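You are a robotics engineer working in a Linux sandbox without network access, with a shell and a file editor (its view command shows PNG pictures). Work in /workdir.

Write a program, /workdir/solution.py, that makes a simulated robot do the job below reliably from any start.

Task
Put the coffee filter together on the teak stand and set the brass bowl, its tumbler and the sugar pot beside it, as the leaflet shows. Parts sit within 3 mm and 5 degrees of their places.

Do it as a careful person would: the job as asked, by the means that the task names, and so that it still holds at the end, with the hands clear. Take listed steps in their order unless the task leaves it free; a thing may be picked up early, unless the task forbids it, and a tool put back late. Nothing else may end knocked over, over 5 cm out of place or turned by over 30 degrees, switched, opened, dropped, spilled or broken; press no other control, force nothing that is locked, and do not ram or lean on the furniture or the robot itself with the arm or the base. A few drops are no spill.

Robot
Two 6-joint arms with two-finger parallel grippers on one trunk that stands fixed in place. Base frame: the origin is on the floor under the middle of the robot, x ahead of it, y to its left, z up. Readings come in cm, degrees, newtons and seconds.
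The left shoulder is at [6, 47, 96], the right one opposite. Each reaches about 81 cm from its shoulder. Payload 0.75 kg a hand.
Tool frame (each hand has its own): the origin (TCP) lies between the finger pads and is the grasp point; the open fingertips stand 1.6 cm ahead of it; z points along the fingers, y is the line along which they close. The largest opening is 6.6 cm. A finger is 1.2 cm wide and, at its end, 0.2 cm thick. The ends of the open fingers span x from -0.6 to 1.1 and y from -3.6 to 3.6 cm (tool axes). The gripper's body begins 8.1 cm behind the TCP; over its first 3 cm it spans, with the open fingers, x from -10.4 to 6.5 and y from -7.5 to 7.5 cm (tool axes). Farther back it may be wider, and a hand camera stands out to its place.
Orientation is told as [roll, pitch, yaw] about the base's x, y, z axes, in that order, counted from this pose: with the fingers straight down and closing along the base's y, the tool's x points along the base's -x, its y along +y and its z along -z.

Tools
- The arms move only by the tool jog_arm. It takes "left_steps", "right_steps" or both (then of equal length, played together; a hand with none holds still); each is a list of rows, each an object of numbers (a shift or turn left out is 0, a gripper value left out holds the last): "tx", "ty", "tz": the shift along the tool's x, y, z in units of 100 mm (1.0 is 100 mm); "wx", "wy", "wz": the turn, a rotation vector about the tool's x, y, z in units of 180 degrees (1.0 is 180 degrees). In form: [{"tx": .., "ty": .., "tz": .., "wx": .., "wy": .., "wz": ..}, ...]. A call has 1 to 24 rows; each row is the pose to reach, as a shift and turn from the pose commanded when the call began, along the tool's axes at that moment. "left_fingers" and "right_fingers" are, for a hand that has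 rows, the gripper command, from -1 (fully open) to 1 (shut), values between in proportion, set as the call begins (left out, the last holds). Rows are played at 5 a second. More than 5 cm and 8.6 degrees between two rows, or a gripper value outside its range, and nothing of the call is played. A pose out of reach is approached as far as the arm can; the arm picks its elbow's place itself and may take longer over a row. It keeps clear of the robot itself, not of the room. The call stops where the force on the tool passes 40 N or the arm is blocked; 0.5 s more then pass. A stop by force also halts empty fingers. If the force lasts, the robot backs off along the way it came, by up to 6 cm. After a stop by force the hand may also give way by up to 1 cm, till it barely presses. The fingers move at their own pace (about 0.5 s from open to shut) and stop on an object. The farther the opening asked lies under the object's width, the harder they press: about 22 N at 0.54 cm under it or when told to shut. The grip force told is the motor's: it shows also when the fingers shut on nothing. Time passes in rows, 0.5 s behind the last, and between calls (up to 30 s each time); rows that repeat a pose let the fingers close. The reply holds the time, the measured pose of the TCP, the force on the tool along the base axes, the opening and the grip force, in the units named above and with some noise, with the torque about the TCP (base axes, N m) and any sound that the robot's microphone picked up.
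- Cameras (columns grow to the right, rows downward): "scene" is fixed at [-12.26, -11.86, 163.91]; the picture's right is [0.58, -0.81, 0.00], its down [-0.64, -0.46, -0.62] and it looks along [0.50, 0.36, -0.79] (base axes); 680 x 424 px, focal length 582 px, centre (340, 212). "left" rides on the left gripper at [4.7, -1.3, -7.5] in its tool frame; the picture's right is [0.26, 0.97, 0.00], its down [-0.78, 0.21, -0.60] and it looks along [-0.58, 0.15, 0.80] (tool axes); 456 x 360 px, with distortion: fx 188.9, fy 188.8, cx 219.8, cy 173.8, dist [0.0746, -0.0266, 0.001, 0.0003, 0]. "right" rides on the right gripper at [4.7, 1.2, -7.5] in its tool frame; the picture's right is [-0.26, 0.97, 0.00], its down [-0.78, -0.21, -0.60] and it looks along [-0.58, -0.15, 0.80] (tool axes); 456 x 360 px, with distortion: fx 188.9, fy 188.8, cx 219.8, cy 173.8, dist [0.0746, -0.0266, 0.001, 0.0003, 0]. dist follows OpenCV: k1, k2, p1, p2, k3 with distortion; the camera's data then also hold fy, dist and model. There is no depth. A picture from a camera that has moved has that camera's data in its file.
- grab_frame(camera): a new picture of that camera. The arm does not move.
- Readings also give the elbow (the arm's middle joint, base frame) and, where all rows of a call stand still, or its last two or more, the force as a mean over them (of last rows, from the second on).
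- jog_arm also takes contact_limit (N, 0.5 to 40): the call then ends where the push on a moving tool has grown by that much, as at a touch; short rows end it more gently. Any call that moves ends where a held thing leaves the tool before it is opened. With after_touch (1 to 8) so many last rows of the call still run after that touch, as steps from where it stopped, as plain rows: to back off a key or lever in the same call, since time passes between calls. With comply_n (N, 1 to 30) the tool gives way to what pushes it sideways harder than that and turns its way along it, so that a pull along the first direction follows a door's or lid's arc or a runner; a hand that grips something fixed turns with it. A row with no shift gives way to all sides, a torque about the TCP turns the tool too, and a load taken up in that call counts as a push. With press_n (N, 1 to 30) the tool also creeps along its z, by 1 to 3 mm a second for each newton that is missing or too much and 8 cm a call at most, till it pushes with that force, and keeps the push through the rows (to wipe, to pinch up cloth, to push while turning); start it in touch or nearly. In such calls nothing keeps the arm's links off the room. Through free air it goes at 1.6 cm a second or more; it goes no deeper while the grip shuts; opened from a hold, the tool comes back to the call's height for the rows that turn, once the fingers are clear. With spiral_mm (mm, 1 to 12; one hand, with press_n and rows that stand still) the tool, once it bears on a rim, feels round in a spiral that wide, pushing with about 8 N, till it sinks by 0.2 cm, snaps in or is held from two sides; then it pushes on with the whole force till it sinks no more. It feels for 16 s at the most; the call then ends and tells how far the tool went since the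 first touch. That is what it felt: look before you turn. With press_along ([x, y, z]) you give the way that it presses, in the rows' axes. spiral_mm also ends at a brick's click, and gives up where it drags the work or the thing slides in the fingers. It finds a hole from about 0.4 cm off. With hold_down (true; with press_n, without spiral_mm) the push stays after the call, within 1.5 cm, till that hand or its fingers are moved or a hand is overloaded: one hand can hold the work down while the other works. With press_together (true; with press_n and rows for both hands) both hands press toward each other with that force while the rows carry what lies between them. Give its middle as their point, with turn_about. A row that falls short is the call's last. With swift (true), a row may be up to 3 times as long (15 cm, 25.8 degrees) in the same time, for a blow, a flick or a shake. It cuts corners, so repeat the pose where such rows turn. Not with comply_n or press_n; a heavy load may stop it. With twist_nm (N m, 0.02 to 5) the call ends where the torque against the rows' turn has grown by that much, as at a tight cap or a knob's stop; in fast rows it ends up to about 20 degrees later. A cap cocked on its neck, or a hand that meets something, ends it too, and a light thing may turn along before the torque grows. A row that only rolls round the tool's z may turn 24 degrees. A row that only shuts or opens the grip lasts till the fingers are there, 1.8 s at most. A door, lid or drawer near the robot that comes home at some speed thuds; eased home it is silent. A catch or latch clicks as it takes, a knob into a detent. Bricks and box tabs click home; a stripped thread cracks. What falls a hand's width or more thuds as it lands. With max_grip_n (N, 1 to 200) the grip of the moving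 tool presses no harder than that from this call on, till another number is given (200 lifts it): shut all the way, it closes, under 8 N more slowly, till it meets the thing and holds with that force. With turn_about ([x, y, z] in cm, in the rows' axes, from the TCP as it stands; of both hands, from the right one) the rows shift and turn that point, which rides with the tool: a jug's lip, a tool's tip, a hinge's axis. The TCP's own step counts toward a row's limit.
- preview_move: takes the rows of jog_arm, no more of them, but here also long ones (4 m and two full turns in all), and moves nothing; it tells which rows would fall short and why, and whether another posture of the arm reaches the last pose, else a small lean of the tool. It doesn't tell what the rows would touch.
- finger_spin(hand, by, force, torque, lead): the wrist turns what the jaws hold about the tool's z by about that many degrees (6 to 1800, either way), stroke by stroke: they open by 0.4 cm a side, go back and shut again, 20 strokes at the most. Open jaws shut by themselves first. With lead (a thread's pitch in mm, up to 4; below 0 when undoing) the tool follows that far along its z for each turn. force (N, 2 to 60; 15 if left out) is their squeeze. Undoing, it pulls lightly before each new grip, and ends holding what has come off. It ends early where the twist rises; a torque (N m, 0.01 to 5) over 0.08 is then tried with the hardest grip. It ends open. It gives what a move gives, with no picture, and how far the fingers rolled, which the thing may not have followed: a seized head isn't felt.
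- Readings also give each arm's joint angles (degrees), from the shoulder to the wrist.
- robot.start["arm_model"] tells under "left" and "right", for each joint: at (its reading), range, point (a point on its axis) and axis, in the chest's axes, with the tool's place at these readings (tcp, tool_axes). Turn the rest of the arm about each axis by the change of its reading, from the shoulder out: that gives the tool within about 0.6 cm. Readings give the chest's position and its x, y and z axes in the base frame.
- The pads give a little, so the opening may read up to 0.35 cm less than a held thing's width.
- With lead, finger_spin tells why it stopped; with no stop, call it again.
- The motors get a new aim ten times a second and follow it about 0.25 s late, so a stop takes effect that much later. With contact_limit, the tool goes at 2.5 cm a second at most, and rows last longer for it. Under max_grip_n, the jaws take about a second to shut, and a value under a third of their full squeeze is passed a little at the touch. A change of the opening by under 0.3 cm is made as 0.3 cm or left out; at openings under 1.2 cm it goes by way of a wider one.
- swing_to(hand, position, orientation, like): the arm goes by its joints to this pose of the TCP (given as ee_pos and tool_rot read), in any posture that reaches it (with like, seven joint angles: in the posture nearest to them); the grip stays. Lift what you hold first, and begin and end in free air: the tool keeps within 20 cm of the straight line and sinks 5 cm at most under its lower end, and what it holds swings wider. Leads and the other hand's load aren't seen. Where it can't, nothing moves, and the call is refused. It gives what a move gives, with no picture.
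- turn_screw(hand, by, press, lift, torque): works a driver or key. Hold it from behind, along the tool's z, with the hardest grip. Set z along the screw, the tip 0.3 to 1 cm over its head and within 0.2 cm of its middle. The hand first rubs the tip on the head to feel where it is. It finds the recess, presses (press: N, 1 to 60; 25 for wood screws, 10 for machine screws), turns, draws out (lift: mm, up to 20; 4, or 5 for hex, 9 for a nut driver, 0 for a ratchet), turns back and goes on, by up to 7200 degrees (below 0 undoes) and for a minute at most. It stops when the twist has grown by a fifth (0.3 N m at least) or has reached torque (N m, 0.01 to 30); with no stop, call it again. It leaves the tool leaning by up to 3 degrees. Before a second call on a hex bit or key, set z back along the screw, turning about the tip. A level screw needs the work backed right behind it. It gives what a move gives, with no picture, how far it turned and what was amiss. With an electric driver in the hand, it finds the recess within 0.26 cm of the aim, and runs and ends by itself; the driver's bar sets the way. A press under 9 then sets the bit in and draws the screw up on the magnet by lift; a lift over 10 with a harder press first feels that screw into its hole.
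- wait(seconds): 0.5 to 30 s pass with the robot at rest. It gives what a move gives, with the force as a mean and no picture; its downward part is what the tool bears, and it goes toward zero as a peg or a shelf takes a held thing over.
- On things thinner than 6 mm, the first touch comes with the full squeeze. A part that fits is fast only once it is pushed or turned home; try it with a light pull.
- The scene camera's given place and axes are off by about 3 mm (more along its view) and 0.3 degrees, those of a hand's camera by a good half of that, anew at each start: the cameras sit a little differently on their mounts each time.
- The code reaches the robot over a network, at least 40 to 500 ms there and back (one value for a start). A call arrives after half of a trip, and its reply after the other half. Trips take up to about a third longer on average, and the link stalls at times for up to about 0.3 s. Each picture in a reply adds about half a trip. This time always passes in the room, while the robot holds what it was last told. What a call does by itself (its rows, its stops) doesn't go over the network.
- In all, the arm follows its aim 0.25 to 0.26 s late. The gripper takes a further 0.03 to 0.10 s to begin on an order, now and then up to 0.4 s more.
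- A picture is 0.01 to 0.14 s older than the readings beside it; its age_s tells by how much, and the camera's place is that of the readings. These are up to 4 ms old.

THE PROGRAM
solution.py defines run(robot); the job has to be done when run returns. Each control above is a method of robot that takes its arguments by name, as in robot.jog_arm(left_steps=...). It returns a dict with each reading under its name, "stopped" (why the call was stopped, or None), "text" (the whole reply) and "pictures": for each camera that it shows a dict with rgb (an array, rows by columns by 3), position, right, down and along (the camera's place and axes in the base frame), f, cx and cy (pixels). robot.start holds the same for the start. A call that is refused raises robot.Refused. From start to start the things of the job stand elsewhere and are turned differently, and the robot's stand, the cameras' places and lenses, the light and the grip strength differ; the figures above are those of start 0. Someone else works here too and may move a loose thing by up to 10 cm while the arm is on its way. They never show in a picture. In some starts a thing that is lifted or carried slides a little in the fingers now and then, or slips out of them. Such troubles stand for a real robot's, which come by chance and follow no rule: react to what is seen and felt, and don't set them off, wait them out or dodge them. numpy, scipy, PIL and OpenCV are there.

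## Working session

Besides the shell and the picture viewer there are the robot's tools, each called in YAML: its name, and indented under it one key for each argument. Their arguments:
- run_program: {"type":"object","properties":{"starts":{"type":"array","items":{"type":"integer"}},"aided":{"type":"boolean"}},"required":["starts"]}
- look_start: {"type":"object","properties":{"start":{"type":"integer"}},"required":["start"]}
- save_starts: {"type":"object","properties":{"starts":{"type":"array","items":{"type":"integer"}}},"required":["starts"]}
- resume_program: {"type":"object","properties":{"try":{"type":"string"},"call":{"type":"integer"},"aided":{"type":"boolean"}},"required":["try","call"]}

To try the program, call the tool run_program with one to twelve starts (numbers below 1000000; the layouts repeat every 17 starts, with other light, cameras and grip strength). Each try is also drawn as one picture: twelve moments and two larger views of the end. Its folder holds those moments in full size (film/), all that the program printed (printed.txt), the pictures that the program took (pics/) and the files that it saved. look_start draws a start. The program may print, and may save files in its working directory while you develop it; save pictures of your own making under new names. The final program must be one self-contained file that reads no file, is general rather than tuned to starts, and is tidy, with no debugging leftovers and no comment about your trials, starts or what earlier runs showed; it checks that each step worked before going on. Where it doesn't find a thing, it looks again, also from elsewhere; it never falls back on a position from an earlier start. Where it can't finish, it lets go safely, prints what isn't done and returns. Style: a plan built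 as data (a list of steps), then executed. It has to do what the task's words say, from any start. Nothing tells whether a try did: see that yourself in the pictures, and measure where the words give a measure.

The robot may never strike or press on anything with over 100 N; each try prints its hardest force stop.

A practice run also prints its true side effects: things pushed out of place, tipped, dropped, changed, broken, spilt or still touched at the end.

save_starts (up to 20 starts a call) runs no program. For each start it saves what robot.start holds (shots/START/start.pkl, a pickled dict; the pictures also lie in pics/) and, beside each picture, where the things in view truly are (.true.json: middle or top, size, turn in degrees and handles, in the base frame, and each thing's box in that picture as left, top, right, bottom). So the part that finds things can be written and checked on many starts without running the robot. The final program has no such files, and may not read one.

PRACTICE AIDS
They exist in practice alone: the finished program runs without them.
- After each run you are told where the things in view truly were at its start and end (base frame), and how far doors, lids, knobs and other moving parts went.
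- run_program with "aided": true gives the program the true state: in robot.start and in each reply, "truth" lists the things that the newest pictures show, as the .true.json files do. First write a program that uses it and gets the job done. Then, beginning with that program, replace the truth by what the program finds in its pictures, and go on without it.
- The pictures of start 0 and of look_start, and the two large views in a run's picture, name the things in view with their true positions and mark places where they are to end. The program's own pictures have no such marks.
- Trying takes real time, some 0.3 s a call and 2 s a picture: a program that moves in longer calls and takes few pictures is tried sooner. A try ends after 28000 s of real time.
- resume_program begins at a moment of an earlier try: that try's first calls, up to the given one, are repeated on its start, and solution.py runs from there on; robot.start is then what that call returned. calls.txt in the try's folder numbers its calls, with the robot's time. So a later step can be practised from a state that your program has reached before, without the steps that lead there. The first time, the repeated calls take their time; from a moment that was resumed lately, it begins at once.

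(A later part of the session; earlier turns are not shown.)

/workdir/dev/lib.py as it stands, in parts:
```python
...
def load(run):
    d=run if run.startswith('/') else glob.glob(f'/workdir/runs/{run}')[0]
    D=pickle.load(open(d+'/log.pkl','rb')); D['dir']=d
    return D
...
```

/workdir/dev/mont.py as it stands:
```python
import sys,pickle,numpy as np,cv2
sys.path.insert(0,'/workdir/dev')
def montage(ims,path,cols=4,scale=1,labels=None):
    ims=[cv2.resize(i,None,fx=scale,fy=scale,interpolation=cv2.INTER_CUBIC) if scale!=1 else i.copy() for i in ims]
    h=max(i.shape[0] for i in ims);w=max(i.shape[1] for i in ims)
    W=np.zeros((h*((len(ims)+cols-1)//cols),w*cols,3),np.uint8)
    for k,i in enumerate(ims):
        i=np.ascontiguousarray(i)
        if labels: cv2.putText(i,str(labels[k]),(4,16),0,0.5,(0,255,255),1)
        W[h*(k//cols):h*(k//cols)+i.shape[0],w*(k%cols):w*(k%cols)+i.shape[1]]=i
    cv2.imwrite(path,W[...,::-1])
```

run_program:
  starts: [210,211,212,213,214,215,216,217,218,219,220,221]

```text
start 210: the program ran to its end; ended at 441 s after 298 calls; force stops 0; side effects: none; picture: runs/028_start210/film.png
truly, at the start (base frame, cm): empty lower pot middle [44.5, 20.8, 79.0], turned -90.0 degrees; upper coffee pot middle [34.1, 20.3, 79.6], turned -86.0 degrees; coffee plunger middle [32.4, 11.0, 78.0], turned -99.0 degrees; filter lid middle [31.8, 1.2, 77.3], turned -98.0 degrees; brass bowl middle [45.2, -18.3, 78.0], turned -90.0 degrees; brass tumbler middle [31.7, -8.8, 79.7], turned -87.0 degrees; sugar pot middle [31.2, -20.6, 78.1], turned -76.0 degrees; tomato ketchup bottle flip lid middle [57.5, 5.0, 96.0], turned to -0.0 degrees (shut 0.0, open 150.0); dial middle [56.0, 18.0, 80.8], turned to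 0.0 degrees (shut 0.0, open 355.0); tomato ketchup bottle middle [57.5, 5.0, 85.8], turned 82.0 degrees; teak coffee stand middle [45.5, 2.3, 76.9], turned -90.0 degrees; kitchen timer middle [56.0, 18.0, 77.7], turned 90.0 degrees; cucumber round middle [35.8, -29.3, 77.5], turned 52.0 degrees; tiny steel salt bowl middle [59.8, -4.5, 77.4], turned 90.0 degrees; tomato round middle [43.2, -33.0, 77.6], turned 134.0 degrees; cucumber round middle [35.8, -36.8, 77.5], turned 115.0 degrees
truly, at the end (base frame, cm): empty lower pot middle [45.4, 11.8, 80.0], turned -133.0 degrees; upper coffee pot middle [45.3, 11.8, 85.6], turned -148.0 degrees; filter lid middle [45.4, 11.7, 89.6], turned -84.0 degrees; brass bowl middle [45.5, 2.3, 79.0], turned -69.0 degrees; brass tumbler middle [45.6, 2.2, 81.1], turned -112.0 degrees; sugar pot middle [45.4, -7.4, 79.1], turned -50.0 degrees; leaflet middle [39.4, 48.5, 89.3], turned -90.0 degrees; cucumber round middle [35.8, -44.2, 77.5], turned -11.0 degrees; cucumber round middle [35.8, -36.8, 77.5], turned 115.0 degrees; cucumber round middle [35.8, -51.8, 77.5], turned 139.0 degrees; pale wooden board middle [39.5, -40.5, 76.6], turned -90.0 degrees; cucumber round middle [35.8, -29.3, 77.5], turned 52.0 degrees; tomato round middle [43.2, -40.5, 77.6], turned 6.0 degrees; tomato round middle [43.2, -48.0, 77.6], turned -83.0 degrees; tomato round middle [43.2, -33.0, 77.6], turned 134.0 degrees
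truly, parts that move: tomato ketchup bottle flip lid turns from 0 (shut) to 150 (open) degrees: -0 at the start, -0 to -0 on the way, -0 at the end; dial turns from 0 (shut) to 355 (open) degrees: 0 at the start, 0 to 0 on the way, 0 at the end; lunch box lid turns from 0 (shut) to 105 (open) degrees: -0 at the start, -0 to -0 on the way, -0 at the end
All parts are in their places.

start 211: the program ran to its end; ended at 510 s after 285 calls; force stops 0; side effects: none; picture: runs/028_start211/film.png
truly, at the start (base frame, cm): empty lower pot middle [43.3, 22.5, 79.0], turned -170.0 degrees; upper coffee pot middle [34.0, 20.8, 79.6], turned -90.0 degrees; coffee plunger middle [33.0, 13.3, 78.0], turned -4.0 degrees; filter lid middle [33.6, 3.7, 77.3], turned -83.0 degrees; brass bowl middle [45.7, -18.2, 78.0], turned -93.0 degrees; brass tumbler middle [34.5, -7.3, 79.7], turned -82.0 degrees; sugar pot middle [32.7, -15.9, 78.1], turned 88.0 degrees; tomato ketchup bottle flip lid middle [57.5, 5.0, 96.0], turned to -0.0 degrees (shut 0.0, open 150.0); cucumber round middle [35.8, -29.2, 77.5], turned 52.0 degrees; teak coffee stand middle [45.5, 2.3, 76.9], turned -90.0 degrees; tomato ketchup bottle middle [57.5, 5.0, 85.8], turned 82.0 degrees; dial middle [56.0, 18.0, 80.8], turned to 0.0 degrees (shut 0.0, open 355.0); tomato round middle [43.2, -33.0, 77.6], turned 134.0 degrees; cucumber round middle [35.8, -36.7, 77.5], turned 115.0 degrees; kitchen timer middle [56.0, 18.0, 77.7], turned 90.0 degrees; small steel dip bowl middle [56.2, -15.0, 77.8], turned 90.0 degrees
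truly, at the end (base frame, cm): empty lower pot middle [45.3, 11.7, 80.0], turned 138.0 degrees; upper coffee pot middle [45.4, 11.8, 85.6], turned -132.0 degrees; filter lid middle [45.4, 11.8, 89.6], turned -94.0 degrees; brass bowl middle [45.3, 2.1, 79.0], turned -70.0 degrees; brass tumbler middle [45.3, 2.1, 81.1], turned -109.0 degrees; sugar pot middle [45.3, -7.5, 79.1], turned 114.0 degrees; leaflet middle [39.4, 48.5, 89.3], turned -90.0 degrees; cucumber round middle [35.8, -44.2, 77.5], turned -11.0 degrees; cucumber round middle [35.8, -36.7, 77.5], turned 115.0 degrees; cucumber round middle [35.8, -51.8, 77.5], turned 139.0 degrees; pale wooden board middle [39.5, -40.5, 76.6], turned -90.0 degrees; cucumber round middle [35.8, -29.2, 77.5], turned 52.0 degrees; tomato round middle [43.2, -40.5, 77.6], turned 6.0 degrees; tomato round middle [43.2, -48.0, 77.6], turned -83.0 degrees; tomato round middle [43.2, -33.0, 77.6], turned 134.0 degrees
truly, parts that move: tomato ketchup bottle flip lid turns from 0 (shut) to 150 (open) degrees: -0 at the start, -0 to -0 on the way, -0 at the end; dial turns from 0 (shut) to 355 (open) degrees: 0 at the start, 0 to 0 on the way, 0 at the end; lunch box lid turns from 0 (shut) to 105 (open) degrees: -0 at the start, -0 to -0 on the way, -0 at the end
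All parts are in their places.

start 212: the program ran to its end; ended at 426 s after 280 calls; force stops 0; side effects: none; picture: runs/028_start212/film.png
truly, at the start (base frame, cm): empty lower pot middle [47.1, 31.8, 79.0], turned -94.0 degrees; upper coffee pot middle [34.0, 30.8, 79.6], turned -90.0 degrees; coffee plunger middle [30.5, 22.8, 78.0], turned -33.0 degrees; filter lid middle [33.4, 11.4, 77.3], turned -71.0 degrees; brass bowl middle [45.0, -7.7, 78.0], turned -90.0 degrees; brass tumbler middle [33.8, 0.8, 79.7], turned -84.0 degrees; sugar pot middle [34.7, -7.8, 78.1], turned -156.0 degrees; tomato ketchup bottle flip lid middle [57.5, 15.0, 96.0], turned to -0.0 degrees (shut 0.0, open 150.0); dial middle [56.0, 28.0, 80.8], turned to 0.0 degrees (shut 0.0, open 355.0); cucumber round middle [35.8, -19.3, 77.5], turned 52.0 degrees; kitchen timer middle [56.0, 28.0, 77.7], turned 90.0 degrees; tomato ketchup bottle middle [57.5, 15.0, 85.8], turned 82.0 degrees; tomato round middle [43.2, -23.0, 77.6], turned 134.0 degrees; leaflet middle [39.4, 58.5, 89.3], turned -90.0 degrees; cucumber round middle [35.8, -26.8, 77.5], turned 115.0 degrees; small steel dip bowl middle [56.2, -5.0, 77.8], turned 90.0 degrees
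truly, at the end (base frame, cm): empty lower pot middle [45.5, 21.9, 80.0], turned -138.0 degrees; upper coffee pot middle [45.5, 21.9, 85.6], turned -134.0 degrees; filter lid middle [45.5, 21.8, 89.6], turned -55.0 degrees; brass bowl middle [45.5, 12.2, 79.0], turned 9.0 degrees; brass tumbler middle [45.5, 12.2, 81.1], turned -113.0 degrees; sugar pot middle [45.5, 2.6, 79.1], turned -117.0 degrees; leaflet middle [39.4, 58.5, 89.3], turned -90.0 degrees; cucumber round middle [35.8, -41.8, 77.5], turned 139.0 degrees; cucumber round middle [35.8, -34.2, 77.5], turned -11.0 degrees; tomato round middle [43.2, -38.0, 77.6], turned -83.0 degrees; cucumber round middle [35.8, -26.8, 77.5], turned 115.0 degrees; pale wooden board middle [39.5, -30.5, 76.6], turned -90.0 degrees; tomato round middle [43.2, -30.5, 77.6], turned 6.0 degrees; cucumber round middle [35.8, -19.3, 77.5], turned 52.0 degrees; tomato round middle [43.2, -23.0, 77.6], turned 134.0 degrees
truly, parts that move: tomato ketchup bottle flip lid turns from 0 (shut) to 150 (open) degrees: -0 at the start, -0 to -0 on the way, -0 at the end; dial turns from 0 (shut) to 355 (open) degrees: 0 at the start, 0 to 0 on the way, 0 at the end; lunch box lid turns from 0 (shut) to 105 (open) degrees: -0 at the start, -0 to -0 on the way, -0 at the end
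All parts are in their places.

start 213: the program ran to its end; ended at 437 s after 319 calls; force stops 0; side effects: none; picture: runs/028_start213/film.png
truly, at the start (base frame, cm): empty lower pot middle [44.5, 30.8, 79.0], turned -90.0 degrees; upper coffee pot middle [30.5, 31.7, 79.6], turned 30.0 degrees; coffee plunger middle [33.1, 21.7, 78.0], turned -99.0 degrees; filter lid middle [31.9, 11.7, 77.3], turned -95.0 degrees; brass bowl middle [45.4, -9.3, 78.0], turned 90.0 degrees; brass tumbler middle [32.6, 1.3, 79.7], turned -83.0 degrees; sugar pot middle [32.2, -11.5, 78.1], turned -175.0 degrees; cucumber round middle [35.8, -19.3, 77.5], turned 52.0 degrees; teak coffee stand middle [45.5, 12.3, 76.9], turned -90.0 degrees; tomato round middle [43.2, -23.0, 77.6], turned 134.0 degrees; small steel dip bowl middle [56.2, -5.0, 77.8], turned 90.0 degrees; tomato ketchup bottle flip lid middle [57.5, 15.0, 96.0], turned to -0.0 degrees (shut 0.0, open 150.0); cucumber round middle [35.8, -26.8, 77.5], turned 115.0 degrees; tomato ketchup bottle middle [57.5, 15.0, 85.8], turned 82.0 degrees; tiny steel salt bowl middle [59.8, 5.5, 77.4], turned 90.0 degrees; pale wooden board middle [39.5, -30.5, 76.6], turned -90.0 degrees
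truly, at the end (base frame, cm): empty lower pot middle [45.4, 21.7, 80.0], turned -133.0 degrees; upper coffee pot middle [45.3, 21.8, 85.6], turned -13.0 degrees; filter lid middle [45.4, 21.7, 89.6], turned -107.0 degrees; brass bowl middle [45.5, 12.2, 79.0], turned 131.0 degrees; brass tumbler middle [45.5, 12.1, 81.1], turned -102.0 degrees; sugar pot middle [45.4, 2.6, 79.1], turned -144.0 degrees; leaflet middle [39.4, 58.5, 89.3], turned -90.0 degrees; cucumber round middle [35.8, -41.8, 77.5], turned 139.0 degrees; cucumber round middle [35.8, -34.2, 77.5], turned -11.0 degrees; tomato round middle [43.2, -38.0, 77.6], turned -83.0 degrees; cucumber round middle [35.8, -26.8, 77.5], turned 115.0 degrees; pale wooden board middle [39.5, -30.5, 76.6], turned -90.0 degrees; tomato round middle [43.2, -30.5, 77.6], turned 6.0 degrees; cucumber round middle [35.8, -19.3, 77.5], turned 52.0 degrees; tomato round middle [43.2, -23.0, 77.6], turned 134.0 degrees
truly, parts that move: tomato ketchup bottle flip lid turns from 0 (shut) to 150 (open) degrees: -0 at the start, -0 to -0 on the way, -0 at the end; dial turns from 0 (shut) to 355 (open) degrees: 0 at the start, 0 to 0 on the way, 0 at the end; lunch box lid turns from 0 (shut) to 105 (open) degrees: -0 at the start, -0 to -0 on the way, -0 at the end
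All parts are in their places.

start 214: the program ran to its end; ended at 473 s after 292 calls; force stops 0; side effects: none; picture: runs/028_start214/film.png
truly, at the start (base frame, cm): empty lower pot middle [50.9, 37.4, 79.0], turned -115.0 degrees; upper coffee pot middle [36.7, 35.3, 79.6], turned 149.0 degrees; coffee plunger middle [36.3, 25.8, 78.0], turned -97.0 degrees; filter lid middle [36.6, 17.7, 77.3], turned 92.0 degrees; brass bowl middle [50.0, -2.7, 78.0], turned -90.0 degrees; brass tumbler middle [36.3, 9.7, 79.7], turned -89.0 degrees; sugar pot middle [35.2, -1.0, 78.1], turned 73.0 degrees; cucumber round middle [40.8, -14.2, 77.5], turned 52.0 degrees; tomato ketchup bottle flip lid middle [62.5, 20.0, 96.0], turned to -0.0 degrees (shut 0.0, open 150.0); dial middle [61.0, 33.0, 80.8], turned to 0.0 degrees (shut 0.0, open 355.0); tomato round middle [48.2, -18.0, 77.6], turned 134.0 degrees; cucumber round middle [40.8, -21.7, 77.5], turned 115.0 degrees; leaflet middle [44.3, 63.5, 89.3], turned -90.0 degrees; kitchen timer middle [61.0, 33.0, 77.7], turned 90.0 degrees; teak coffee stand middle [50.5, 17.3, 76.9], turned -90.0 degrees; tomato ketchup bottle middle [62.5, 20.0, 85.8], turned 82.0 degrees
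truly, at the end (base frame, cm): empty lower pot middle [50.5, 27.0, 80.0], turned -142.0 degrees; upper coffee pot middle [50.5, 27.0, 85.6], turned 105.0 degrees; filter lid middle [50.6, 26.9, 89.6], turned 119.0 degrees; brass bowl middle [50.5, 17.2, 79.0], turned -10.0 degrees; brass tumbler middle [50.7, 17.3, 81.1], turned -109.0 degrees; sugar pot middle [50.5, 7.6, 79.1], turned 82.0 degrees; cucumber round middle [40.8, -36.8, 77.5], turned 139.0 degrees; cucumber round middle [40.8, -29.2, 77.5], turned -11.0 degrees; leaflet middle [44.3, 63.5, 89.3], turned -90.0 degrees; tomato round middle [48.2, -32.9, 77.6], turned -83.0 degrees; cucumber round middle [40.8, -21.7, 77.5], turned 115.0 degrees; pale wooden board middle [44.5, -25.5, 76.6], turned -90.0 degrees; tomato round middle [48.2, -25.5, 77.6], turned 6.0 degrees
truly, parts that move: tomato ketchup bottle flip lid turns from 0 (shut) to 150 (open) degrees: -0 at the start, -0 to -0 on the way, -0 at the end; dial turns from 0 (shut) to 355 (open) degrees: 0 at the start, 0 to 0 on the way, 0 at the end; lunch box lid turns from 0 (shut) to 105 (open) degrees: -0 at the start, -0 to -0 on the way, -0 at the end
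All parts are in their places.

start 215: the program ran to its end; ended at 517 s after 297 calls; force stops 0; side effects: none; picture: runs/028_start215/film.png
truly, at the start (base frame, cm): empty lower pot middle [54.1, 21.4, 79.0], turned -89.0 degrees; upper coffee pot middle [44.0, 20.8, 79.6], turned -90.0 degrees; coffee plunger middle [42.0, 10.6, 78.0], turned -98.0 degrees; filter lid middle [44.2, 2.6, 77.3], turned -94.0 degrees; brass bowl middle [55.0, -17.7, 78.0], turned -90.0 degrees; brass tumbler middle [44.3, -5.9, 79.7], turned -85.0 degrees; sugar pot middle [45.0, -16.3, 78.1], turned -171.0 degrees; cucumber round middle [45.8, -29.3, 77.5], turned 52.0 degrees; teak coffee stand middle [55.5, 2.3, 76.9], turned -90.0 degrees; cucumber round middle [45.8, -36.8, 77.5], turned 115.0 degrees; tomato round middle [53.2, -33.0, 77.6], turned 134.0 degrees; tomato ketchup bottle flip lid middle [67.5, 5.0, 96.0], turned to -0.0 degrees (shut 0.0, open 150.0); dial middle [66.0, 18.0, 80.8], turned to 0.0 degrees (shut 0.0, open 355.0); tomato ketchup bottle middle [67.5, 5.0, 85.8], turned 82.0 degrees; pale wooden board middle [49.5, -40.5, 76.6], turned -90.0 degrees; kitchen timer middle [66.0, 18.0, 77.7], turned 90.0 degrees
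truly, at the end (base frame, cm): empty lower pot middle [55.4, 11.9, 80.0], turned -121.0 degrees; upper coffee pot middle [55.5, 11.8, 85.6], turned -155.0 degrees; filter lid middle [55.5, 11.8, 89.6], turned -98.0 degrees; brass bowl middle [55.5, 2.3, 79.0], turned -52.0 degrees; brass tumbler middle [55.5, 2.2, 81.1], turned -58.0 degrees; sugar pot middle [55.5, -7.3, 79.1], turned -161.0 degrees; leaflet middle [49.4, 48.5, 89.3], turned -90.0 degrees; cucumber round middle [45.8, -44.2, 77.5], turned -11.0 degrees; cucumber round middle [45.8, -36.8, 77.5], turned 115.0 degrees; cucumber round middle [45.8, -51.8, 77.5], turned 139.0 degrees; cucumber round middle [45.8, -29.3, 77.5], turned 52.0 degrees; pale wooden board middle [49.5, -40.5, 76.6], turned -90.0 degrees; tomato round middle [53.2, -40.5, 77.6], turned 6.0 degrees; tomato round middle [53.2, -48.0, 77.6], turned -83.0 degrees; tomato round middle [53.2, -33.0, 77.6], turned 134.0 degrees
truly, parts that move: tomato ketchup bottle flip lid turns from 0 (shut) to 150 (open) degrees: -0 at the start, -0 to -0 on the way, -0 at the end; dial turns from 0 (shut) to 355 (open) degrees: 0 at the start, 0 to 0 on the way, 0 at the end; lunch box lid turns from 0 (shut) to 105 (open) degrees: -0 at the start, -0 to -0 on the way, -0 at the end
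All parts are in their places.

start 216: the program ran to its end; ended at 492 s after 310 calls; force stops 1, the hardest at 40 N; side effects: none; picture: runs/028_start216/film.png
truly, at the start (base frame, cm): empty lower pot middle [49.4, 36.5, 79.0], turned -102.0 degrees; upper coffee pot middle [36.9, 34.0, 79.6], turned -4.0 degrees; coffee plunger middle [36.6, 25.7, 78.0], turned -156.0 degrees; filter lid middle [37.4, 17.8, 77.3], turned -89.0 degrees; brass bowl middle [50.0, -2.7, 78.0], turned -90.0 degrees; brass tumbler middle [38.3, 8.6, 79.7], turned -73.0 degrees; sugar pot middle [35.8, -5.3, 78.1], turned 43.0 degrees; cucumber round middle [40.8, -14.3, 77.5], turned 52.0 degrees; cucumber round middle [40.8, -21.8, 77.5], turned 115.0 degrees; tomato round middle [48.2, -18.0, 77.6], turned 134.0 degrees; dial middle [61.0, 33.0, 80.8], turned to 0.0 degrees (shut 0.0, open 355.0); leaflet middle [44.4, 63.5, 89.3], turned -90.0 degrees; teak coffee stand middle [50.5, 17.3, 76.9], turned -90.0 degrees; kitchen timer middle [61.0, 33.0, 77.7], turned 90.0 degrees; pale wooden board middle [44.5, -25.5, 76.6], turned -90.0 degrees; small steel dip bowl middle [61.2, 0.0, 77.8], turned 90.0 degrees
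truly, at the end (base frame, cm): empty lower pot middle [50.5, 26.9, 80.0], turned -140.0 degrees; upper coffee pot middle [50.5, 26.9, 85.6], turned -48.0 degrees; filter lid middle [50.5, 26.8, 89.6], turned -99.0 degrees; brass bowl middle [50.5, 17.2, 79.0], turned -12.0 degrees; brass tumbler middle [50.5, 17.2, 81.1], turned -94.0 degrees; sugar pot middle [50.5, 7.6, 79.1], turned 21.0 degrees; cucumber round middle [40.8, -36.8, 77.5], turned 139.0 degrees; leaflet middle [44.4, 63.5, 89.3], turned -90.0 degrees; tomato round middle [48.2, -33.0, 77.6], turned -83.0 degrees; cucumber round middle [40.8, -21.8, 77.5], turned 115.0 degrees; pale wooden board middle [44.5, -25.5, 76.6], turned -90.0 degrees; tomato round middle [48.2, -25.5, 77.6], turned 6.0 degrees
truly, parts that move: dial turns from 0 (shut) to 355 (open) degrees: 0 at the start, 0 to 0 on the way, 0 at the end; lunch box lid turns from 0 (shut) to 105 (open) degrees: -0 at the start, -0 to -0 on the way, -0 at the end; tomato ketchup bottle flip lid turns from 0 (shut) to 150 (open) degrees: -0 at the start, -0 to -0 on the way, -0 at the end
Setback: the left arm was stopped: stopped in row 6 (left hand): the force on the tool passed its limit at 40 N (the readings are from after the stop); the commanded pose is now the measured one
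All parts are in their places.

start 217: the program ran to its end; ended at 406 s after 272 calls; force stops 0; side effects: none; picture: runs/028_start217/film.png
truly, at the start (base frame, cm): empty lower pot middle [48.8, 37.1, 79.0], turned -83.0 degrees; upper coffee pot middle [39.4, 35.3, 79.6], turned -87.0 degrees; coffee plunger middle [37.3, 27.2, 78.0], turned -53.0 degrees; filter lid middle [36.9, 16.4, 77.3], turned -81.0 degrees; brass bowl middle [50.0, -2.7, 78.0], turned -90.0 degrees; brass tumbler middle [38.6, 5.6, 79.7], turned -112.0 degrees; sugar pot middle [37.5, -5.7, 78.1], turned -150.0 degrees; cucumber round middle [40.8, -14.3, 77.5], turned 52.0 degrees; tomato ketchup bottle flip lid middle [62.5, 20.0, 96.0], turned to -0.0 degrees (shut 0.0, open 150.0); tomato round middle [48.2, -18.0, 77.6], turned 134.0 degrees; cucumber round middle [40.8, -21.8, 77.5], turned 115.0 degrees; teak coffee stand middle [50.5, 17.3, 76.9], turned -90.0 degrees; small steel dip bowl middle [61.2, 0.0, 77.8], turned 90.0 degrees; pale wooden board middle [44.5, -25.5, 76.6], turned -90.0 degrees; tomato ketchup bottle middle [62.5, 20.0, 85.8], turned 82.0 degrees; dial middle [61.0, 33.0, 80.8], turned to 0.0 degrees (shut 0.0, open 355.0)
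truly, at the end (base frame, cm): empty lower pot middle [50.5, 26.8, 80.0], turned -128.0 degrees; upper coffee pot middle [50.5, 26.8, 85.6], turned -131.0 degrees; filter lid middle [50.5, 26.9, 89.6], turned -61.0 degrees; brass bowl middle [50.5, 17.2, 79.0], turned -2.0 degrees; brass tumbler middle [50.5, 17.1, 81.1], turned -134.0 degrees; sugar pot middle [50.4, 7.8, 79.1], turned -122.0 degrees; cucumber round middle [40.8, -36.8, 77.5], turned 139.0 degrees; cucumber round middle [40.8, -29.2, 77.5], turned -11.0 degrees; leaflet middle [44.6, 63.8, 89.3], turned -91.0 degrees; tomato round middle [48.2, -33.0, 77.6], turned -83.0 degrees; cucumber round middle [40.8, -21.8, 77.5], turned 115.0 degrees; pale wooden board middle [44.5, -25.5, 76.6], turned -90.0 degrees; tomato round middle [48.2, -25.5, 77.6], turned 6.0 degrees
truly, parts that move: tomato ketchup bottle flip lid turns from 0 (shut) to 150 (open) degrees: -0 at the start, -0 to -0 on the way, -0 at the end; dial turns from 0 (shut) to 355 (open) degrees: 0 at the start, 0 to 0 on the way, 0 at the end; lunch box lid turns from 0 (shut) to 105 (open) degrees: -0 at the start, -0 to -0 on the way, -0 at the end
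All parts are in their places.

start 218: the program ran to its end; ended at 407 s after 291 calls; force stops 0; side effects: none; picture: runs/028_start218/film.png
truly, at the start (base frame, cm): empty lower pot middle [44.8, 21.1, 79.0], turned -97.0 degrees; upper coffee pot middle [34.5, 21.0, 79.6], turned -93.0 degrees; coffee plunger middle [32.5, 13.9, 78.0], turned -93.0 degrees; filter lid middle [34.3, 4.4, 77.3], turned 103.0 degrees; brass bowl middle [44.7, -18.2, 78.0], turned 89.0 degrees; brass tumbler middle [31.2, -5.5, 79.7], turned -25.0 degrees; sugar pot middle [32.3, -15.5, 78.1], turned 165.0 degrees; tomato ketchup bottle flip lid middle [57.5, 5.0, 96.0], turned to -0.0 degrees (shut 0.0, open 150.0); cucumber round middle [35.8, -29.2, 77.5], turned 52.0 degrees; teak coffee stand middle [45.5, 2.3, 76.9], turned -90.0 degrees; tomato ketchup bottle middle [57.5, 5.0, 85.8], turned 82.0 degrees; small steel dip bowl middle [56.2, -15.0, 77.8], turned 90.0 degrees; tomato round middle [43.2, -33.0, 77.6], turned 134.0 degrees; cucumber round middle [35.8, -36.7, 77.5], turned 115.0 degrees; tiny steel salt bowl middle [59.8, -4.5, 77.4], turned 90.0 degrees; dial middle [56.0, 18.0, 80.8], turned to 0.0 degrees (shut 0.0, open 355.0)
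truly, at the end (base frame, cm): empty lower pot middle [45.4, 11.8, 80.0], turned -139.0 degrees; upper coffee pot middle [45.4, 11.8, 85.6], turned -134.0 degrees; filter lid middle [45.5, 11.8, 89.6], turned 92.0 degrees; brass bowl middle [45.4, 2.2, 79.0], turned 90.0 degrees; brass tumbler middle [45.4, 2.2, 81.1], turned -53.0 degrees; sugar pot middle [45.4, -7.2, 79.1], turned -169.0 degrees; leaflet middle [39.4, 48.5, 89.3], turned -90.0 degrees; cucumber round middle [35.8, -44.2, 77.5], turned -11.0 degrees; cucumber round middle [35.8, -36.7, 77.5], turned 115.0 degrees; cucumber round middle [35.8, -51.8, 77.5], turned 139.0 degrees; pale wooden board middle [39.5, -40.5, 76.6], turned -90.0 degrees; cucumber round middle [35.8, -29.2, 77.5], turned 52.0 degrees; tomato round middle [43.2, -40.5, 77.6], turned 6.0 degrees; tomato round middle [43.2, -48.0, 77.6], turned -83.0 degrees; tomato round middle [43.2, -33.0, 77.6], turned 134.0 degrees
truly, parts that move: tomato ketchup bottle flip lid turns from 0 (shut) to 150 (open) degrees: -0 at the start, -0 to -0 on the way, -0 at the end; dial turns from 0 (shut) to 355 (open) degrees: 0 at the start, 0 to 0 on the way, 0 at the end; lunch box lid turns from 0 (shut) to 105 (open) degrees: -0 at the start, -0 to -0 on the way, -0 at the end
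All parts are in their places.

start 219: the program ran to its end; ended at 485 s after 320 calls; force stops 0; side effects: none; picture: runs/028_start219/film.png
truly, at the start (base frame, cm): empty lower pot middle [44.8, 22.5, 79.0], turned -87.0 degrees; upper coffee pot middle [31.2, 21.9, 79.6], turned -138.0 degrees; coffee plunger middle [29.6, 12.6, 78.0], turned 160.0 degrees; filter lid middle [32.7, 1.7, 77.3], turned -99.0 degrees; brass bowl middle [43.6, -18.1, 78.0], turned -88.0 degrees; brass tumbler middle [32.5, -7.8, 79.7], turned -109.0 degrees; sugar pot middle [32.7, -17.0, 78.1], turned -89.0 degrees; cucumber round middle [35.8, -29.3, 77.5], turned 52.0 degrees; tomato ketchup bottle flip lid middle [57.5, 5.0, 96.0], turned to -0.0 degrees (shut 0.0, open 150.0); teak coffee stand middle [45.5, 2.3, 76.9], turned -90.0 degrees; small steel dip bowl middle [56.2, -15.0, 77.8], turned 90.0 degrees; tomato ketchup bottle middle [57.5, 5.0, 85.8], turned 82.0 degrees; cucumber round middle [35.8, -36.8, 77.5], turned 115.0 degrees; tiny steel salt bowl middle [59.8, -4.5, 77.4], turned 90.0 degrees; dial middle [56.0, 18.0, 80.8], turned to 0.0 degrees (shut 0.0, open 355.0); pale wooden board middle [39.5, -40.5, 76.6], turned -90.0 degrees
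truly, at the end (base frame, cm): empty lower pot middle [45.4, 12.0, 80.0], turned -129.0 degrees; upper coffee pot middle [45.5, 12.0, 85.6], turned -179.0 degrees; filter lid middle [45.4, 12.0, 89.6], turned -81.0 degrees; brass bowl middle [45.5, 2.4, 79.0], turned -107.0 degrees; brass tumbler middle [45.6, 2.3, 81.1], turned -137.0 degrees; sugar pot middle [45.4, -7.3, 79.1], turned -64.0 degrees; leaflet middle [39.4, 48.5, 89.3], turned -90.0 degrees; cucumber round middle [35.8, -44.2, 77.5], turned -11.0 degrees; cucumber round middle [35.8, -36.8, 77.5], turned 115.0 degrees; cucumber round middle [35.8, -51.8, 77.5], turned 139.0 degrees; pale wooden board middle [39.5, -40.5, 76.6], turned -90.0 degrees; cucumber round middle [35.8, -29.3, 77.5], turned 52.0 degrees; tomato round middle [43.2, -40.5, 77.6], turned 6.0 degrees; tomato round middle [43.2, -48.0, 77.6], turned -83.0 degrees; tomato round middle [43.2, -33.0, 77.6], turned 134.0 degrees
truly, parts that move: tomato ketchup bottle flip lid turns from 0 (shut) to 150 (open) degrees: -0 at the start, -0 to -0 on the way, -0 at the end; dial turns from 0 (shut) to 355 (open) degrees: 0 at the start, 0 to 0 on the way, 0 at the end; lunch box lid turns from 0 (shut) to 105 (open) degrees: -0 at the start, -0 to -0 on the way, -0 at the end
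Setback: the sugar pot is not where it was
All parts are in their places.

start 220: the program ran to its end; ended at 420 s after 299 calls; force stops 0; side effects: none; picture: runs/028_start220/film.png
truly, at the start (base frame, cm): empty lower pot middle [53.7, 22.5, 79.0], turned -85.0 degrees; upper coffee pot middle [44.0, 20.8, 79.6], turned -90.0 degrees; coffee plunger middle [45.4, 12.7, 78.0], turned -86.0 degrees; filter lid middle [40.2, 3.2, 77.3], turned -172.0 degrees; brass bowl middle [55.9, -17.8, 78.0], turned -89.0 degrees; brass tumbler middle [42.1, -10.1, 79.7], turned -103.0 degrees; sugar pot middle [42.2, -18.9, 78.1], turned 73.0 degrees; teak coffee stand middle [55.5, 2.3, 76.9], turned -90.0 degrees; cucumber round middle [45.8, -36.8, 77.5], turned 115.0 degrees; tomato round middle [53.2, -33.0, 77.6], turned 134.0 degrees; tomato ketchup bottle flip lid middle [67.5, 5.0, 96.0], turned to -0.0 degrees (shut 0.0, open 150.0); dial middle [66.0, 18.0, 80.8], turned to 0.0 degrees (shut 0.0, open 355.0); leaflet middle [49.4, 48.5, 89.3], turned -90.0 degrees; tomato ketchup bottle middle [67.5, 5.0, 85.8], turned 82.0 degrees; small steel dip bowl middle [66.2, -15.0, 77.8], turned 90.0 degrees; pale wooden board middle [49.5, -40.5, 76.6], turned -90.0 degrees
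truly, at the end (base frame, cm): empty lower pot middle [55.4, 11.8, 80.0], turned -151.0 degrees; upper coffee pot middle [55.3, 11.8, 85.6], turned -136.0 degrees; filter lid middle [55.4, 11.8, 89.6], turned -167.0 degrees; brass bowl middle [55.3, 2.2, 79.0], turned -62.0 degrees; brass tumbler middle [55.4, 2.3, 81.1], turned -69.0 degrees; sugar pot middle [55.4, -7.3, 79.1], turned 91.0 degrees; leaflet middle [49.4, 48.5, 89.3], turned -90.0 degrees; cucumber round middle [45.8, -44.2, 77.5], turned -11.0 degrees; cucumber round middle [45.8, -36.8, 77.5], turned 115.0 degrees; cucumber round middle [45.8, -51.8, 77.5], turned 139.0 degrees; cucumber round middle [45.8, -29.3, 77.5], turned 52.0 degrees; pale wooden board middle [49.5, -40.5, 76.6], turned -90.0 degrees; tomato round middle [53.2, -40.5, 77.6], turned 6.0 degrees; tomato round middle [53.2, -48.0, 77.6], turned -83.0 degrees; tomato round middle [53.2, -33.0, 77.6], turned 134.0 degrees
truly, parts that move: tomato ketchup bottle flip lid turns from 0 (shut) to 150 (open) degrees: -0 at the start, -0 to -0 on the way, -0 at the end; dial turns from 0 (shut) to 355 (open) degrees: 0 at the start, 0 to 0 on the way, 0 at the end; lunch box lid turns from 0 (shut) to 105 (open) degrees: -0 at the start, -0 to -0 on the way, -0 at the end
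All parts are in their places.

start 221: the program ran to its end; ended at 384 s after 271 calls; force stops 0; side effects: none; picture: runs/028_start221/film.png
truly, at the start (base frame, cm): empty lower pot middle [49.4, 37.9, 79.0], turned -92.0 degrees; upper coffee pot middle [37.1, 35.2, 79.6], turned -159.0 degrees; coffee plunger middle [38.7, 25.5, 78.0], turned -96.0 degrees; filter lid middle [39.0, 18.1, 77.3], turned -90.0 degrees; brass bowl middle [50.3, -3.5, 78.0], turned -90.0 degrees; brass tumbler middle [36.7, 10.2, 79.7], turned -91.0 degrees; sugar pot middle [36.8, -0.6, 78.1], turned 114.0 degrees; cucumber round middle [40.8, -14.2, 77.5], turned 52.0 degrees; tomato ketchup bottle flip lid middle [62.5, 20.0, 96.0], turned to -0.0 degrees (shut 0.0, open 150.0); dial middle [61.0, 33.0, 80.8], turned to 0.0 degrees (shut 0.0, open 355.0); cucumber round middle [40.8, -21.7, 77.5], turned 115.0 degrees; tomato round middle [48.2, -18.0, 77.6], turned 134.0 degrees; tomato ketchup bottle middle [62.5, 20.0, 85.8], turned 82.0 degrees; kitchen timer middle [61.0, 33.0, 77.7], turned 90.0 degrees; teak coffee stand middle [50.5, 17.3, 76.9], turned -90.0 degrees; small steel dip bowl middle [61.2, 0.0, 77.8], turned 90.0 degrees
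truly, at the end (base frame, cm): empty lower pot middle [50.5, 26.8, 80.0], turned -127.0 degrees; upper coffee pot middle [50.5, 26.8, 85.6], turned -173.0 degrees; filter lid middle [50.5, 26.9, 89.6], turned -73.0 degrees; brass bowl middle [50.4, 17.3, 79.0], turned -10.0 degrees; brass tumbler middle [50.5, 17.3, 81.1], turned -112.0 degrees; sugar pot middle [50.5, 7.7, 79.1], turned 123.0 degrees; cucumber round middle [40.8, -36.8, 77.5], turned 139.0 degrees; leaflet middle [44.3, 63.5, 89.3], turned -90.0 degrees; cucumber round middle [40.8, -29.2, 77.5], turned -11.0 degrees; tomato round middle [48.2, -32.9, 77.6], turned -83.0 degrees; cucumber round middle [40.8, -21.7, 77.5], turned 115.0 degrees; pale wooden board middle [44.5, -25.5, 76.6], turned -90.0 degrees; tomato round middle [48.2, -25.5, 77.6], turned 6.0 degrees
truly, parts that move: tomato ketchup bottle flip lid turns from 0 (shut) to 150 (open) degrees: -0 at the start, -0 to -0 on the way, -0 at the end; dial turns from 0 (shut) to 355 (open) degrees: 0 at the start, 0 to 0 on the way, 0 at the end; lunch box lid turns from 0 (shut) to 105 (open) degrees: -0 at the start, -0 to -0 on the way, -0 at the end
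All parts are in their places.
```

```bash
cd /workdir/dev; export OMP_NUM_THREADS=1 OPENBLAS_NUM_THREADS=1; grep -h -c MISS ../runs/028_*/notes.txt | xargs; grep "MISS\|SLID\|SETBACK" ../runs/028_*/notes.txt | cut -c9-150; grep -B12 -A14 SETBACK ../runs/028_start216/notes.txt | cut -c1-170
```

```text
0 0 0 0 0 0 0 0 0 0 0 0
028_start216/notes.txt:35 SLID [2.19 0.03 4.26] 5.62
028_start216/notes.txt:237 SETBACK the left arm was stopped: stopped in row 6 (left hand): the force on the tool passed its limit at 40 N (the
028_start219/notes.txt:260 SETBACK the sugar pot is not where it was
213 load brass 0.65/104 teak  0.71/150 brass 0.69/137 [50.94 17.3  83.93] 0.19 [1.34 1.64 5.92] 0.46
216 load brass 0.71/82 teak  0.62/107 brass 0.72/107 [50.86 17.28 77.76] 0.34 [1.29 1.64 5.92] 0.46
220 load brass 0.69/82 teak  0.60/102 brass 0.68/105 [50.99 17.17 77.39] 0.13 [1.31 1.63 5.91] 0.46
220 seat 0.04 [0. 0. 0.]
220    off [ 0.07 -0.09 -0.01] [ 0.07 -0.06 -0.01] 0.13
223 sight brass tumbler teak  0.73/136 brass 0.75/118 [50.95 17.18 77.4 ] 0.17 0.04
223    off [ 0.07 -0.06  0.  ] [ 0.06 -0.04  0.  ] 0.17
223 grasp sugar pot 1.45 left 2.8 [ 36.27  -4.67  78.87   0.   -15.     0.  ]
225 sight sugar pot teak  0.68/65 sugar 0.68/93 [36.19 -5.22 76.01] 0.0 0.58
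227 sight sugar pot teak  0.70/61 sugar 0.70/93 [36.21 -5.23 76.01] 0.0 0.03
230 at grasp 0.09
233 load sugar 0.57/94 teak  0.65/38 [36.1  -5.02 77.74] 0.59 [0.93 0.02 2.73] 5.1
237 SETBACK the left arm was stopped: stopped in row 6 (left hand): the force on the tool passed its limit at 40 N (the readings are from after the stop); the commanded p
238    slide? 0.22567472 95 [ 0.8  -0.03  2.19] 3.32
238    slide? 0.17036028 94 [ 1.85 -0.01  3.01] 4.2
238    slide? 0.22861665 92 [ 2.06 -0.05  5.07] 0.58
238    slide? 0.22185312 93 [ 2.09 -0.04  5.14] 2.13
238    slide? 0.26988077 92 [ 1.99 -0.04  6.38] 2.49
238    slide? 0.29280698 93 [ 2.02 -0.02  6.49] 0.24
240    slide? 0.18806238 94 [0.96 0.04 3.21] 8.01
240    slide? 0.19974339 94 [0.93 0.03 3.51] 7.43
240    slide? 0.19983779 94 [0.92 0.03 3.53] 7.43
240    slide? 0.12528321 95 [1.06 0.   4.57] 9.04
240    slide? 0.1528988 94 [ 0.84 -0.05  5.4 ] 5.66
240    slide? 0.15570213 93 [ 1.44 -0.04  5.5 ] 6.79
242    slide? 0.19072857 92 [1.08 0.   2.59] 4.26
242    slide? 0.2063387 92 [0.63 0.04 2.98] 0.95
```

```bash
cd /workdir/dev; cat around.py multi.py rp.py ac.py ac2.py
```

```text
"""python around.py NAME size run/from-to ... : crops around the true place"""
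from lib import *
size=float(sys.argv[1]); ims=[]; labels=[]
for a in sys.argv[2:]:
    name,r,a=a.split("/"); D=load(r); lo,hi=map(int,a.split('-'))
    for i in range(lo,hi+1):
        n,kw,x=D['calls'][i-1]
        if n!='grab_frame': continue
        t=[v for k,v in things(x.get('truth') or []).items() if name in k and k in NAMES.values()]
        if not t: continue
        p=Picture(pic_data(D,i-1)); c=carry(inverse(p.pose),np.array([t[0]['centre']]))
        u=p.pixels(c)[0]; h=size*p.focal[0]/c[0,2]
        if not (0<u[0]<456 and 0<u[1]<360): continue
        s=130/h; M=np.array([[s,0,130-s*u[0]],[0,s,130-s*u[1]]])
        ims.append(cv2.warpAffine(((p.rgb/255.)**.6*255).astype('uint8'),M,(260,260),flags=cv2.INTER_CUBIC)); labels.append(f"{r[4:]}/{i}")
montage(ims[:30],'/workdir/pics/crop.png',cols=6,labels=labels[:30])
"""python multi.py run/call[:box] ... -> pics/crop.png"""
from lib import *
ims=[]; labels=[]
for a in sys.argv[1:]:
    r,a=a.split('/'); D=load(r); i,_,b=a.partition(':'); im=pic_data(D,int(i)-1)['rgb']
    if b:
        x0,y0,x1,y1=map(int,b.split(',')); im=im[y0:y1,x0:x1]
    s=min(570/im.shape[1],450/im.shape[0])
    im=cv2.resize(((im/255.)**.6*255).astype('uint8'),None,fx=s,fy=s,interpolation=cv2.INTER_CUBIC)
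    o=np.zeros((450,570,3),'uint8'); o[:im.shape[0],:im.shape[1]]=im; ims.append(o); labels.append(r[4:]+'/'+i)
montage(ims,'/workdir/pics/crop.png',cols=3 if len(ims)>4 else 2,labels=labels)
"""python rp.py RUN [-o] [-n] [call[:x0,y0,x1,y1] ...]: replays a run (its own code with -o), prints notes with call numbers (-n), overlays of the measure() at those calls"""
import sys
from lib import *
import lib
args=[a for a in sys.argv[1:] if a[0]!='-']
R=Replay(args[0]); want={int(a.split(':')[0]):a.partition(':')[2] for a in args[1:]}
if '-o' in sys.argv:
    ns={'__name__':'x'}; exec(open(R.D['dir']+'/solution.py').read().split('import pickle as _pk')[0],ns)
    _s=ns['EdgeFit'].solve
    def keep(self,values,cov,*a):
        out=_s(self,values,cov,*a); self.v0,self.c0,self.out=values,cov,out; return out
    ns['EdgeFit'].solve=keep
else: ns=vars(lib)
def note(*items):
    if '-n' in sys.argv: print(R.i,*(np.round(i,2) if isinstance(i,(float,np.ndarray)) else i for i in items))
ns['note']=note
W=ns['Workplace']; _m=W.measure; ims=[]; labels=[]
def measure(self,arm,picture,*a,**k):
    shift=self.shift_stand; pend=[]
    keep=[(b,b.pose) for b in (arm.held,self.stand,*self.bodies.values()) if b]
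    fits=_m(self,arm,picture,*a,**k)
    if R.i in want:
        now=[(b,b.pose) for b,_ in keep]
        for b,p in keep: b.pose=p
        im=overlay(fits,3)
        for b,p in now: b.pose=p
        if want[R.i]:
            x0,y0,x1,y1=(3*int(v) for v in want[R.i].split(',')); im=im[y0:y1,x0:x1]
        s=min(684/im.shape[1],540/im.shape[0]); im=cv2.resize(im,None,fx=s,fy=s,interpolation=cv2.INTER_AREA)
        o=np.zeros((540,684,3),'uint8'); o[:im.shape[0],:im.shape[1]]=im; ims.append(o); labels.append(str(R.i))
        t=R.D['calls'][R.i-1][2].get('truth')
        if t and '-t' in sys.argv: print({k:(v['centre'],v['tilt']) for k,v in things(t).items() if k in NAMES.values() or 'stand' in k})
    if want and R.i>=max(want): raise End('done')
    return fits
W.measure=measure
try: ns['run'](R)
except End as e: print(e)
if ims: montage(ims,'/workdir/pics/rp.png',cols=min(2,len(ims)),labels=labels)
"""python ac.py RUN...: measured against true offsets from the nominal places, after release"""
import sys
from lib import *
out=[]
for run in sys.argv[2:]:
    R=Replay(run); ns={'__name__':'x'}; exec(open(R.D['dir']+'/solution.py').read().split('import pickle as _pk')[0],ns)
    ns['note']=lambda *a:None; ns['print']=lambda *a:None
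    job=ns['Job'](R,ns['PLAN']); ap=job.approve
    def truth(name):
        for n,k,r in reversed(R.D['calls'][:R.i]):
            for t in r.get('truth') or []:
                if t['name']==name: return t
    def approve(step):
        part,body=step.part,job.bodies[step.part]; k=ns['PLAN'].index(step)
        middle=body.place+part.rings[0][1]*(body.pose[:3,2]-UP)
        y=STAND.recesses[step.recess][0]; m=carry(inverse(job.stand.pose),middle[None])[0]-[0,y,step.level]
        if length(m)<1:
            t=truth(NAMES[PARTS[k]]); s=truth('teak coffee stand'); S=np.array(s['centre'])
            if round(S[1]*10)%10 in (2,3): S[1]=np.floor(S[1])+.25
            arm=job.working; eye=arm.camera(arm.errors)[:3,3]; ray=eye-middle-part.rings[0][1]*UP; m2=m-ray*m[2]/ray[2]
            tr=turn(-(s['yaw']+90)*UP)@(np.array(t['centre'])-S)-[0,y,0]
            out.append((k,*m[:2],*tr[:2],m[2],*m2[:2],s['yaw']+90,int(run.split('start')[1]),R.i))
        return ap(step)
    job.approve=approve
    try: job.carry_out()
    except End: pass
pickle.dump(out,open(sys.argv[1],'wb'))
import pickle,numpy as np
np.set_printoptions(precision=2,suppress=True,linewidth=200)
a=np.array(pickle.load(open('/tmp/a.pkl','rb'))+pickle.load(open('/tmp/b.pkl','rb')))
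print('turned stands',np.unique(a[a[:,8]!=0][:,8:10],axis=0).tolist()); a=a[a[:,8]==0]
for k in range(7):
    b=a[a[:,0]==k]; print(k,len(b),'true',b[:,3:5].mean(0),b[:,3:5].std(0),'max',np.hypot(*b[:,3:5].T).max().round(2),'| err',(b[:,1:3]-b[:,3:5]).mean(0),(b[:,1:3]-b[:,3:5]).std(0),'z',b[:,5].mean().round(2),b[:,5].std().round(2),'| ray',(b[:,6:8]-b[:,3:5]).mean(0),(b[:,6:8]-b[:,3:5]).std(0))
print(a[(a[:,0]==2)|(a[:,0]==5)])
```

```bash
cd /workdir/dev; export OMP_NUM_THREADS=1 OPENBLAS_NUM_THREADS=1; python - <<'EOF'
from lib import *
D=load('028_start216')
for i,(n,kw,r) in enumerate(D['calls'],1):
    if 228<=i<=256 and n!='grab_frame':
        print(i,n,len(kw.get('left_steps') or []),r.get('left_ee_pos'),r.get('left_tool_rot'),r.get('left_opening'),r.get('left_contact_force'),(r.get('stopped') or '')[:20])
EOF
awk '$1>=232' ../runs/028_start216/notes.txt | grep -v "slide?" | cut -c1-150 | head -24; python multi.py 028_start216/233 028_start216/235 028_start216/238 028_start216/240
```

```text
228 jog_arm 4 [35.89, -5.01, 82.88] [-2.0, -12.2, 1.1] 6.59 [-7.1, 15.2, 1.5] 
229 jog_arm 2 [35.91, -5.04, 82.81] [-2.1, -12.2, 1.2] 6.59 [-8.2, 17.0, 1.9] 
230 jog_arm 7 [35.9, -4.96, 78.92] [-1.9, -12.2, 1.4] 6.59 [-2.9, 7.0, 3.3] 
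231 jog_arm 4 [35.85, -4.94, 78.82] [-1.9, -12.0, 1.5] 5.1 [-7.9, 14.9, 3.0] 
232 jog_arm 6 [35.71, -4.87, 80.61] [-1.6, -11.7, 1.1] 5.1 [-0.2, -1.4, -6.8] 
234 jog_arm 2 [35.68, -4.91, 81.94] [-1.8, -11.6, 1.0] 5.1 [-0.6, 0.8, -6.5] 
236 jog_arm 6 [38.04, -2.95, 82.23] [-2.0, -11.8, 4.1] 5.24 [-9.3, 16.9, 1.6] stopped in row 6 (le
237 swing_to 0 [37.9, -2.82, 81.68] [-1.8, -11.5, 3.9] 5.24 [0.2, 0.2, 3.4] 
239 jog_arm 16 [39.53, -2.32, 82.01] [-3.4, -7.7, -44.2] 5.24 [-10.7, 14.3, 0.9] 
241 jog_arm 2 [39.57, -2.47, 80.8] [-3.8, -8.1, -44.0] 5.24 [-0.6, -0.5, 4.6] 
243 jog_arm 8 [39.53, -2.36, 79.44] [-3.7, -8.0, -43.9] 5.24 [-2.1, 3.1, 2.8] 
244 jog_arm 4 [39.53, -2.33, 79.41] [-3.7, -7.9, -43.9] 6.32 [-2.1, 4.5, 2.6] 
245 jog_arm 7 [39.24, -1.9, 83.22] [-3.5, -7.8, -44.1] 6.32 [7.6, -9.8, -3.9] 
246 jog_arm 23 [45.69, 9.0, 101.08] [-2.9, -8.0, 0.0] 6.59 [-14.3, 12.9, -5.9] 
248 jog_arm 10 [49.95, 18.32, 101.18] [-2.8, 1.1, -0.1] 6.59 [4.6, -2.4, 0.1] 
250 jog_arm 9 [53.29, 28.07, 101.39] [-3.7, 9.9, -1.0] 6.59 [12.1, -4.5, 4.3] 
252 jog_arm 24 [23.58, 27.09, 109.98] [-2.7, 1.9, -0.6] 6.59 [-4.6, 4.8, -4.9] 
253 jog_arm 2 [24.06, 26.57, 110.03] [-2.8, 1.9, -0.6] 6.59 [-5.6, 4.8, -5.9] 
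254 jog_arm 9 [24.18, 41.46, 110.43] [-3.8, -0.8, -0.4] 6.59 [4.1, -1.9, 4.4] 
255 jog_arm 0 [24.16, 41.48, 110.4] [-3.8, -0.8, -0.4] 6.59 [4.4, -0.7, 3.2] 
256 jog_arm 0 [24.12, 41.49, 110.39] [-3.7, -0.7, -0.4] 6.59 [2.9, -0.3, 2.4] 
233 load sugar 0.57/94 teak  0.65/38 [36.1  -5.02 77.74] 0.59 [0.93 0.02 2.73] 5.1
237 SETBACK the left arm was stopped: stopped in row 6 (left hand): the force on the tool passed its limit at 40 N (the readings are from after the st
242 aside [ 39.93  -2.37  79.17  -0.08  -7.42 -45.58] 7.5
247 inspect sugar pot True -0.06238513
249 review teak  0.76/196 brass 0.73/154
251 review teak  0.79/145 lid 0.69/78
266 survey 4 []
266   fallen? [35.   -0.67 76.  ] 0.62 t5 h-19 | 0.61 t5 h-17 | 0.61 t5 h-18 | 0.60 t5 h-16
266 grasp sugar pot 1.34 left 2.8 [ 35.45  -1.1   78.86   0.79 -14.95 -10.98]
268 sight sugar pot teak  0.67/87 sugar 0.75/92 [35.39 -1.21 76.  ] 0.17 0.5
271 sight sugar pot teak  0.67/73 sugar 0.69/94 [35.39 -1.25 76.02] 0.35 0.04
274 at grasp 0.1
277 load sugar 0.62/95 teak  0.65/39 [35.4 -1.2 77.7] 0.46 [1.19 0.03 2.59] 5.02
292 load sugar 0.62/95 teak  0.59/81 [50.79  7.87 79.05] 0.36 [1.2  0.   2.56] 5.02
294 load sugar 0.75/95 teak  0.55/72 [50.84  7.61 78.17] 0.15 [1.2  0.02 2.58] 5.02
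298 load sugar 0.60/95 teak  0.58/72 [50.88  7.59 77.03] 0.38 [1.23 0.02 2.56] 5.02
298 seat 0.06 [0. 0. 0.]
298    off [ 0.01 -0.11  0.03] [ 0.01 -0.11  0.03] 0.38
301 sight sugar pot teak  0.64/108 sugar 0.62/96 [50.88  7.6  77.04] 0.19 0.02
301    off [ 0.05 -0.11  0.04] [ 0.05 -0.11  0.04] 0.19
303 review teak  0.74/179 sugar 0.51/97
305 review teak  0.79/159 brass 0.75/154
307 review teak  0.81/116 lid 0.70/78
```

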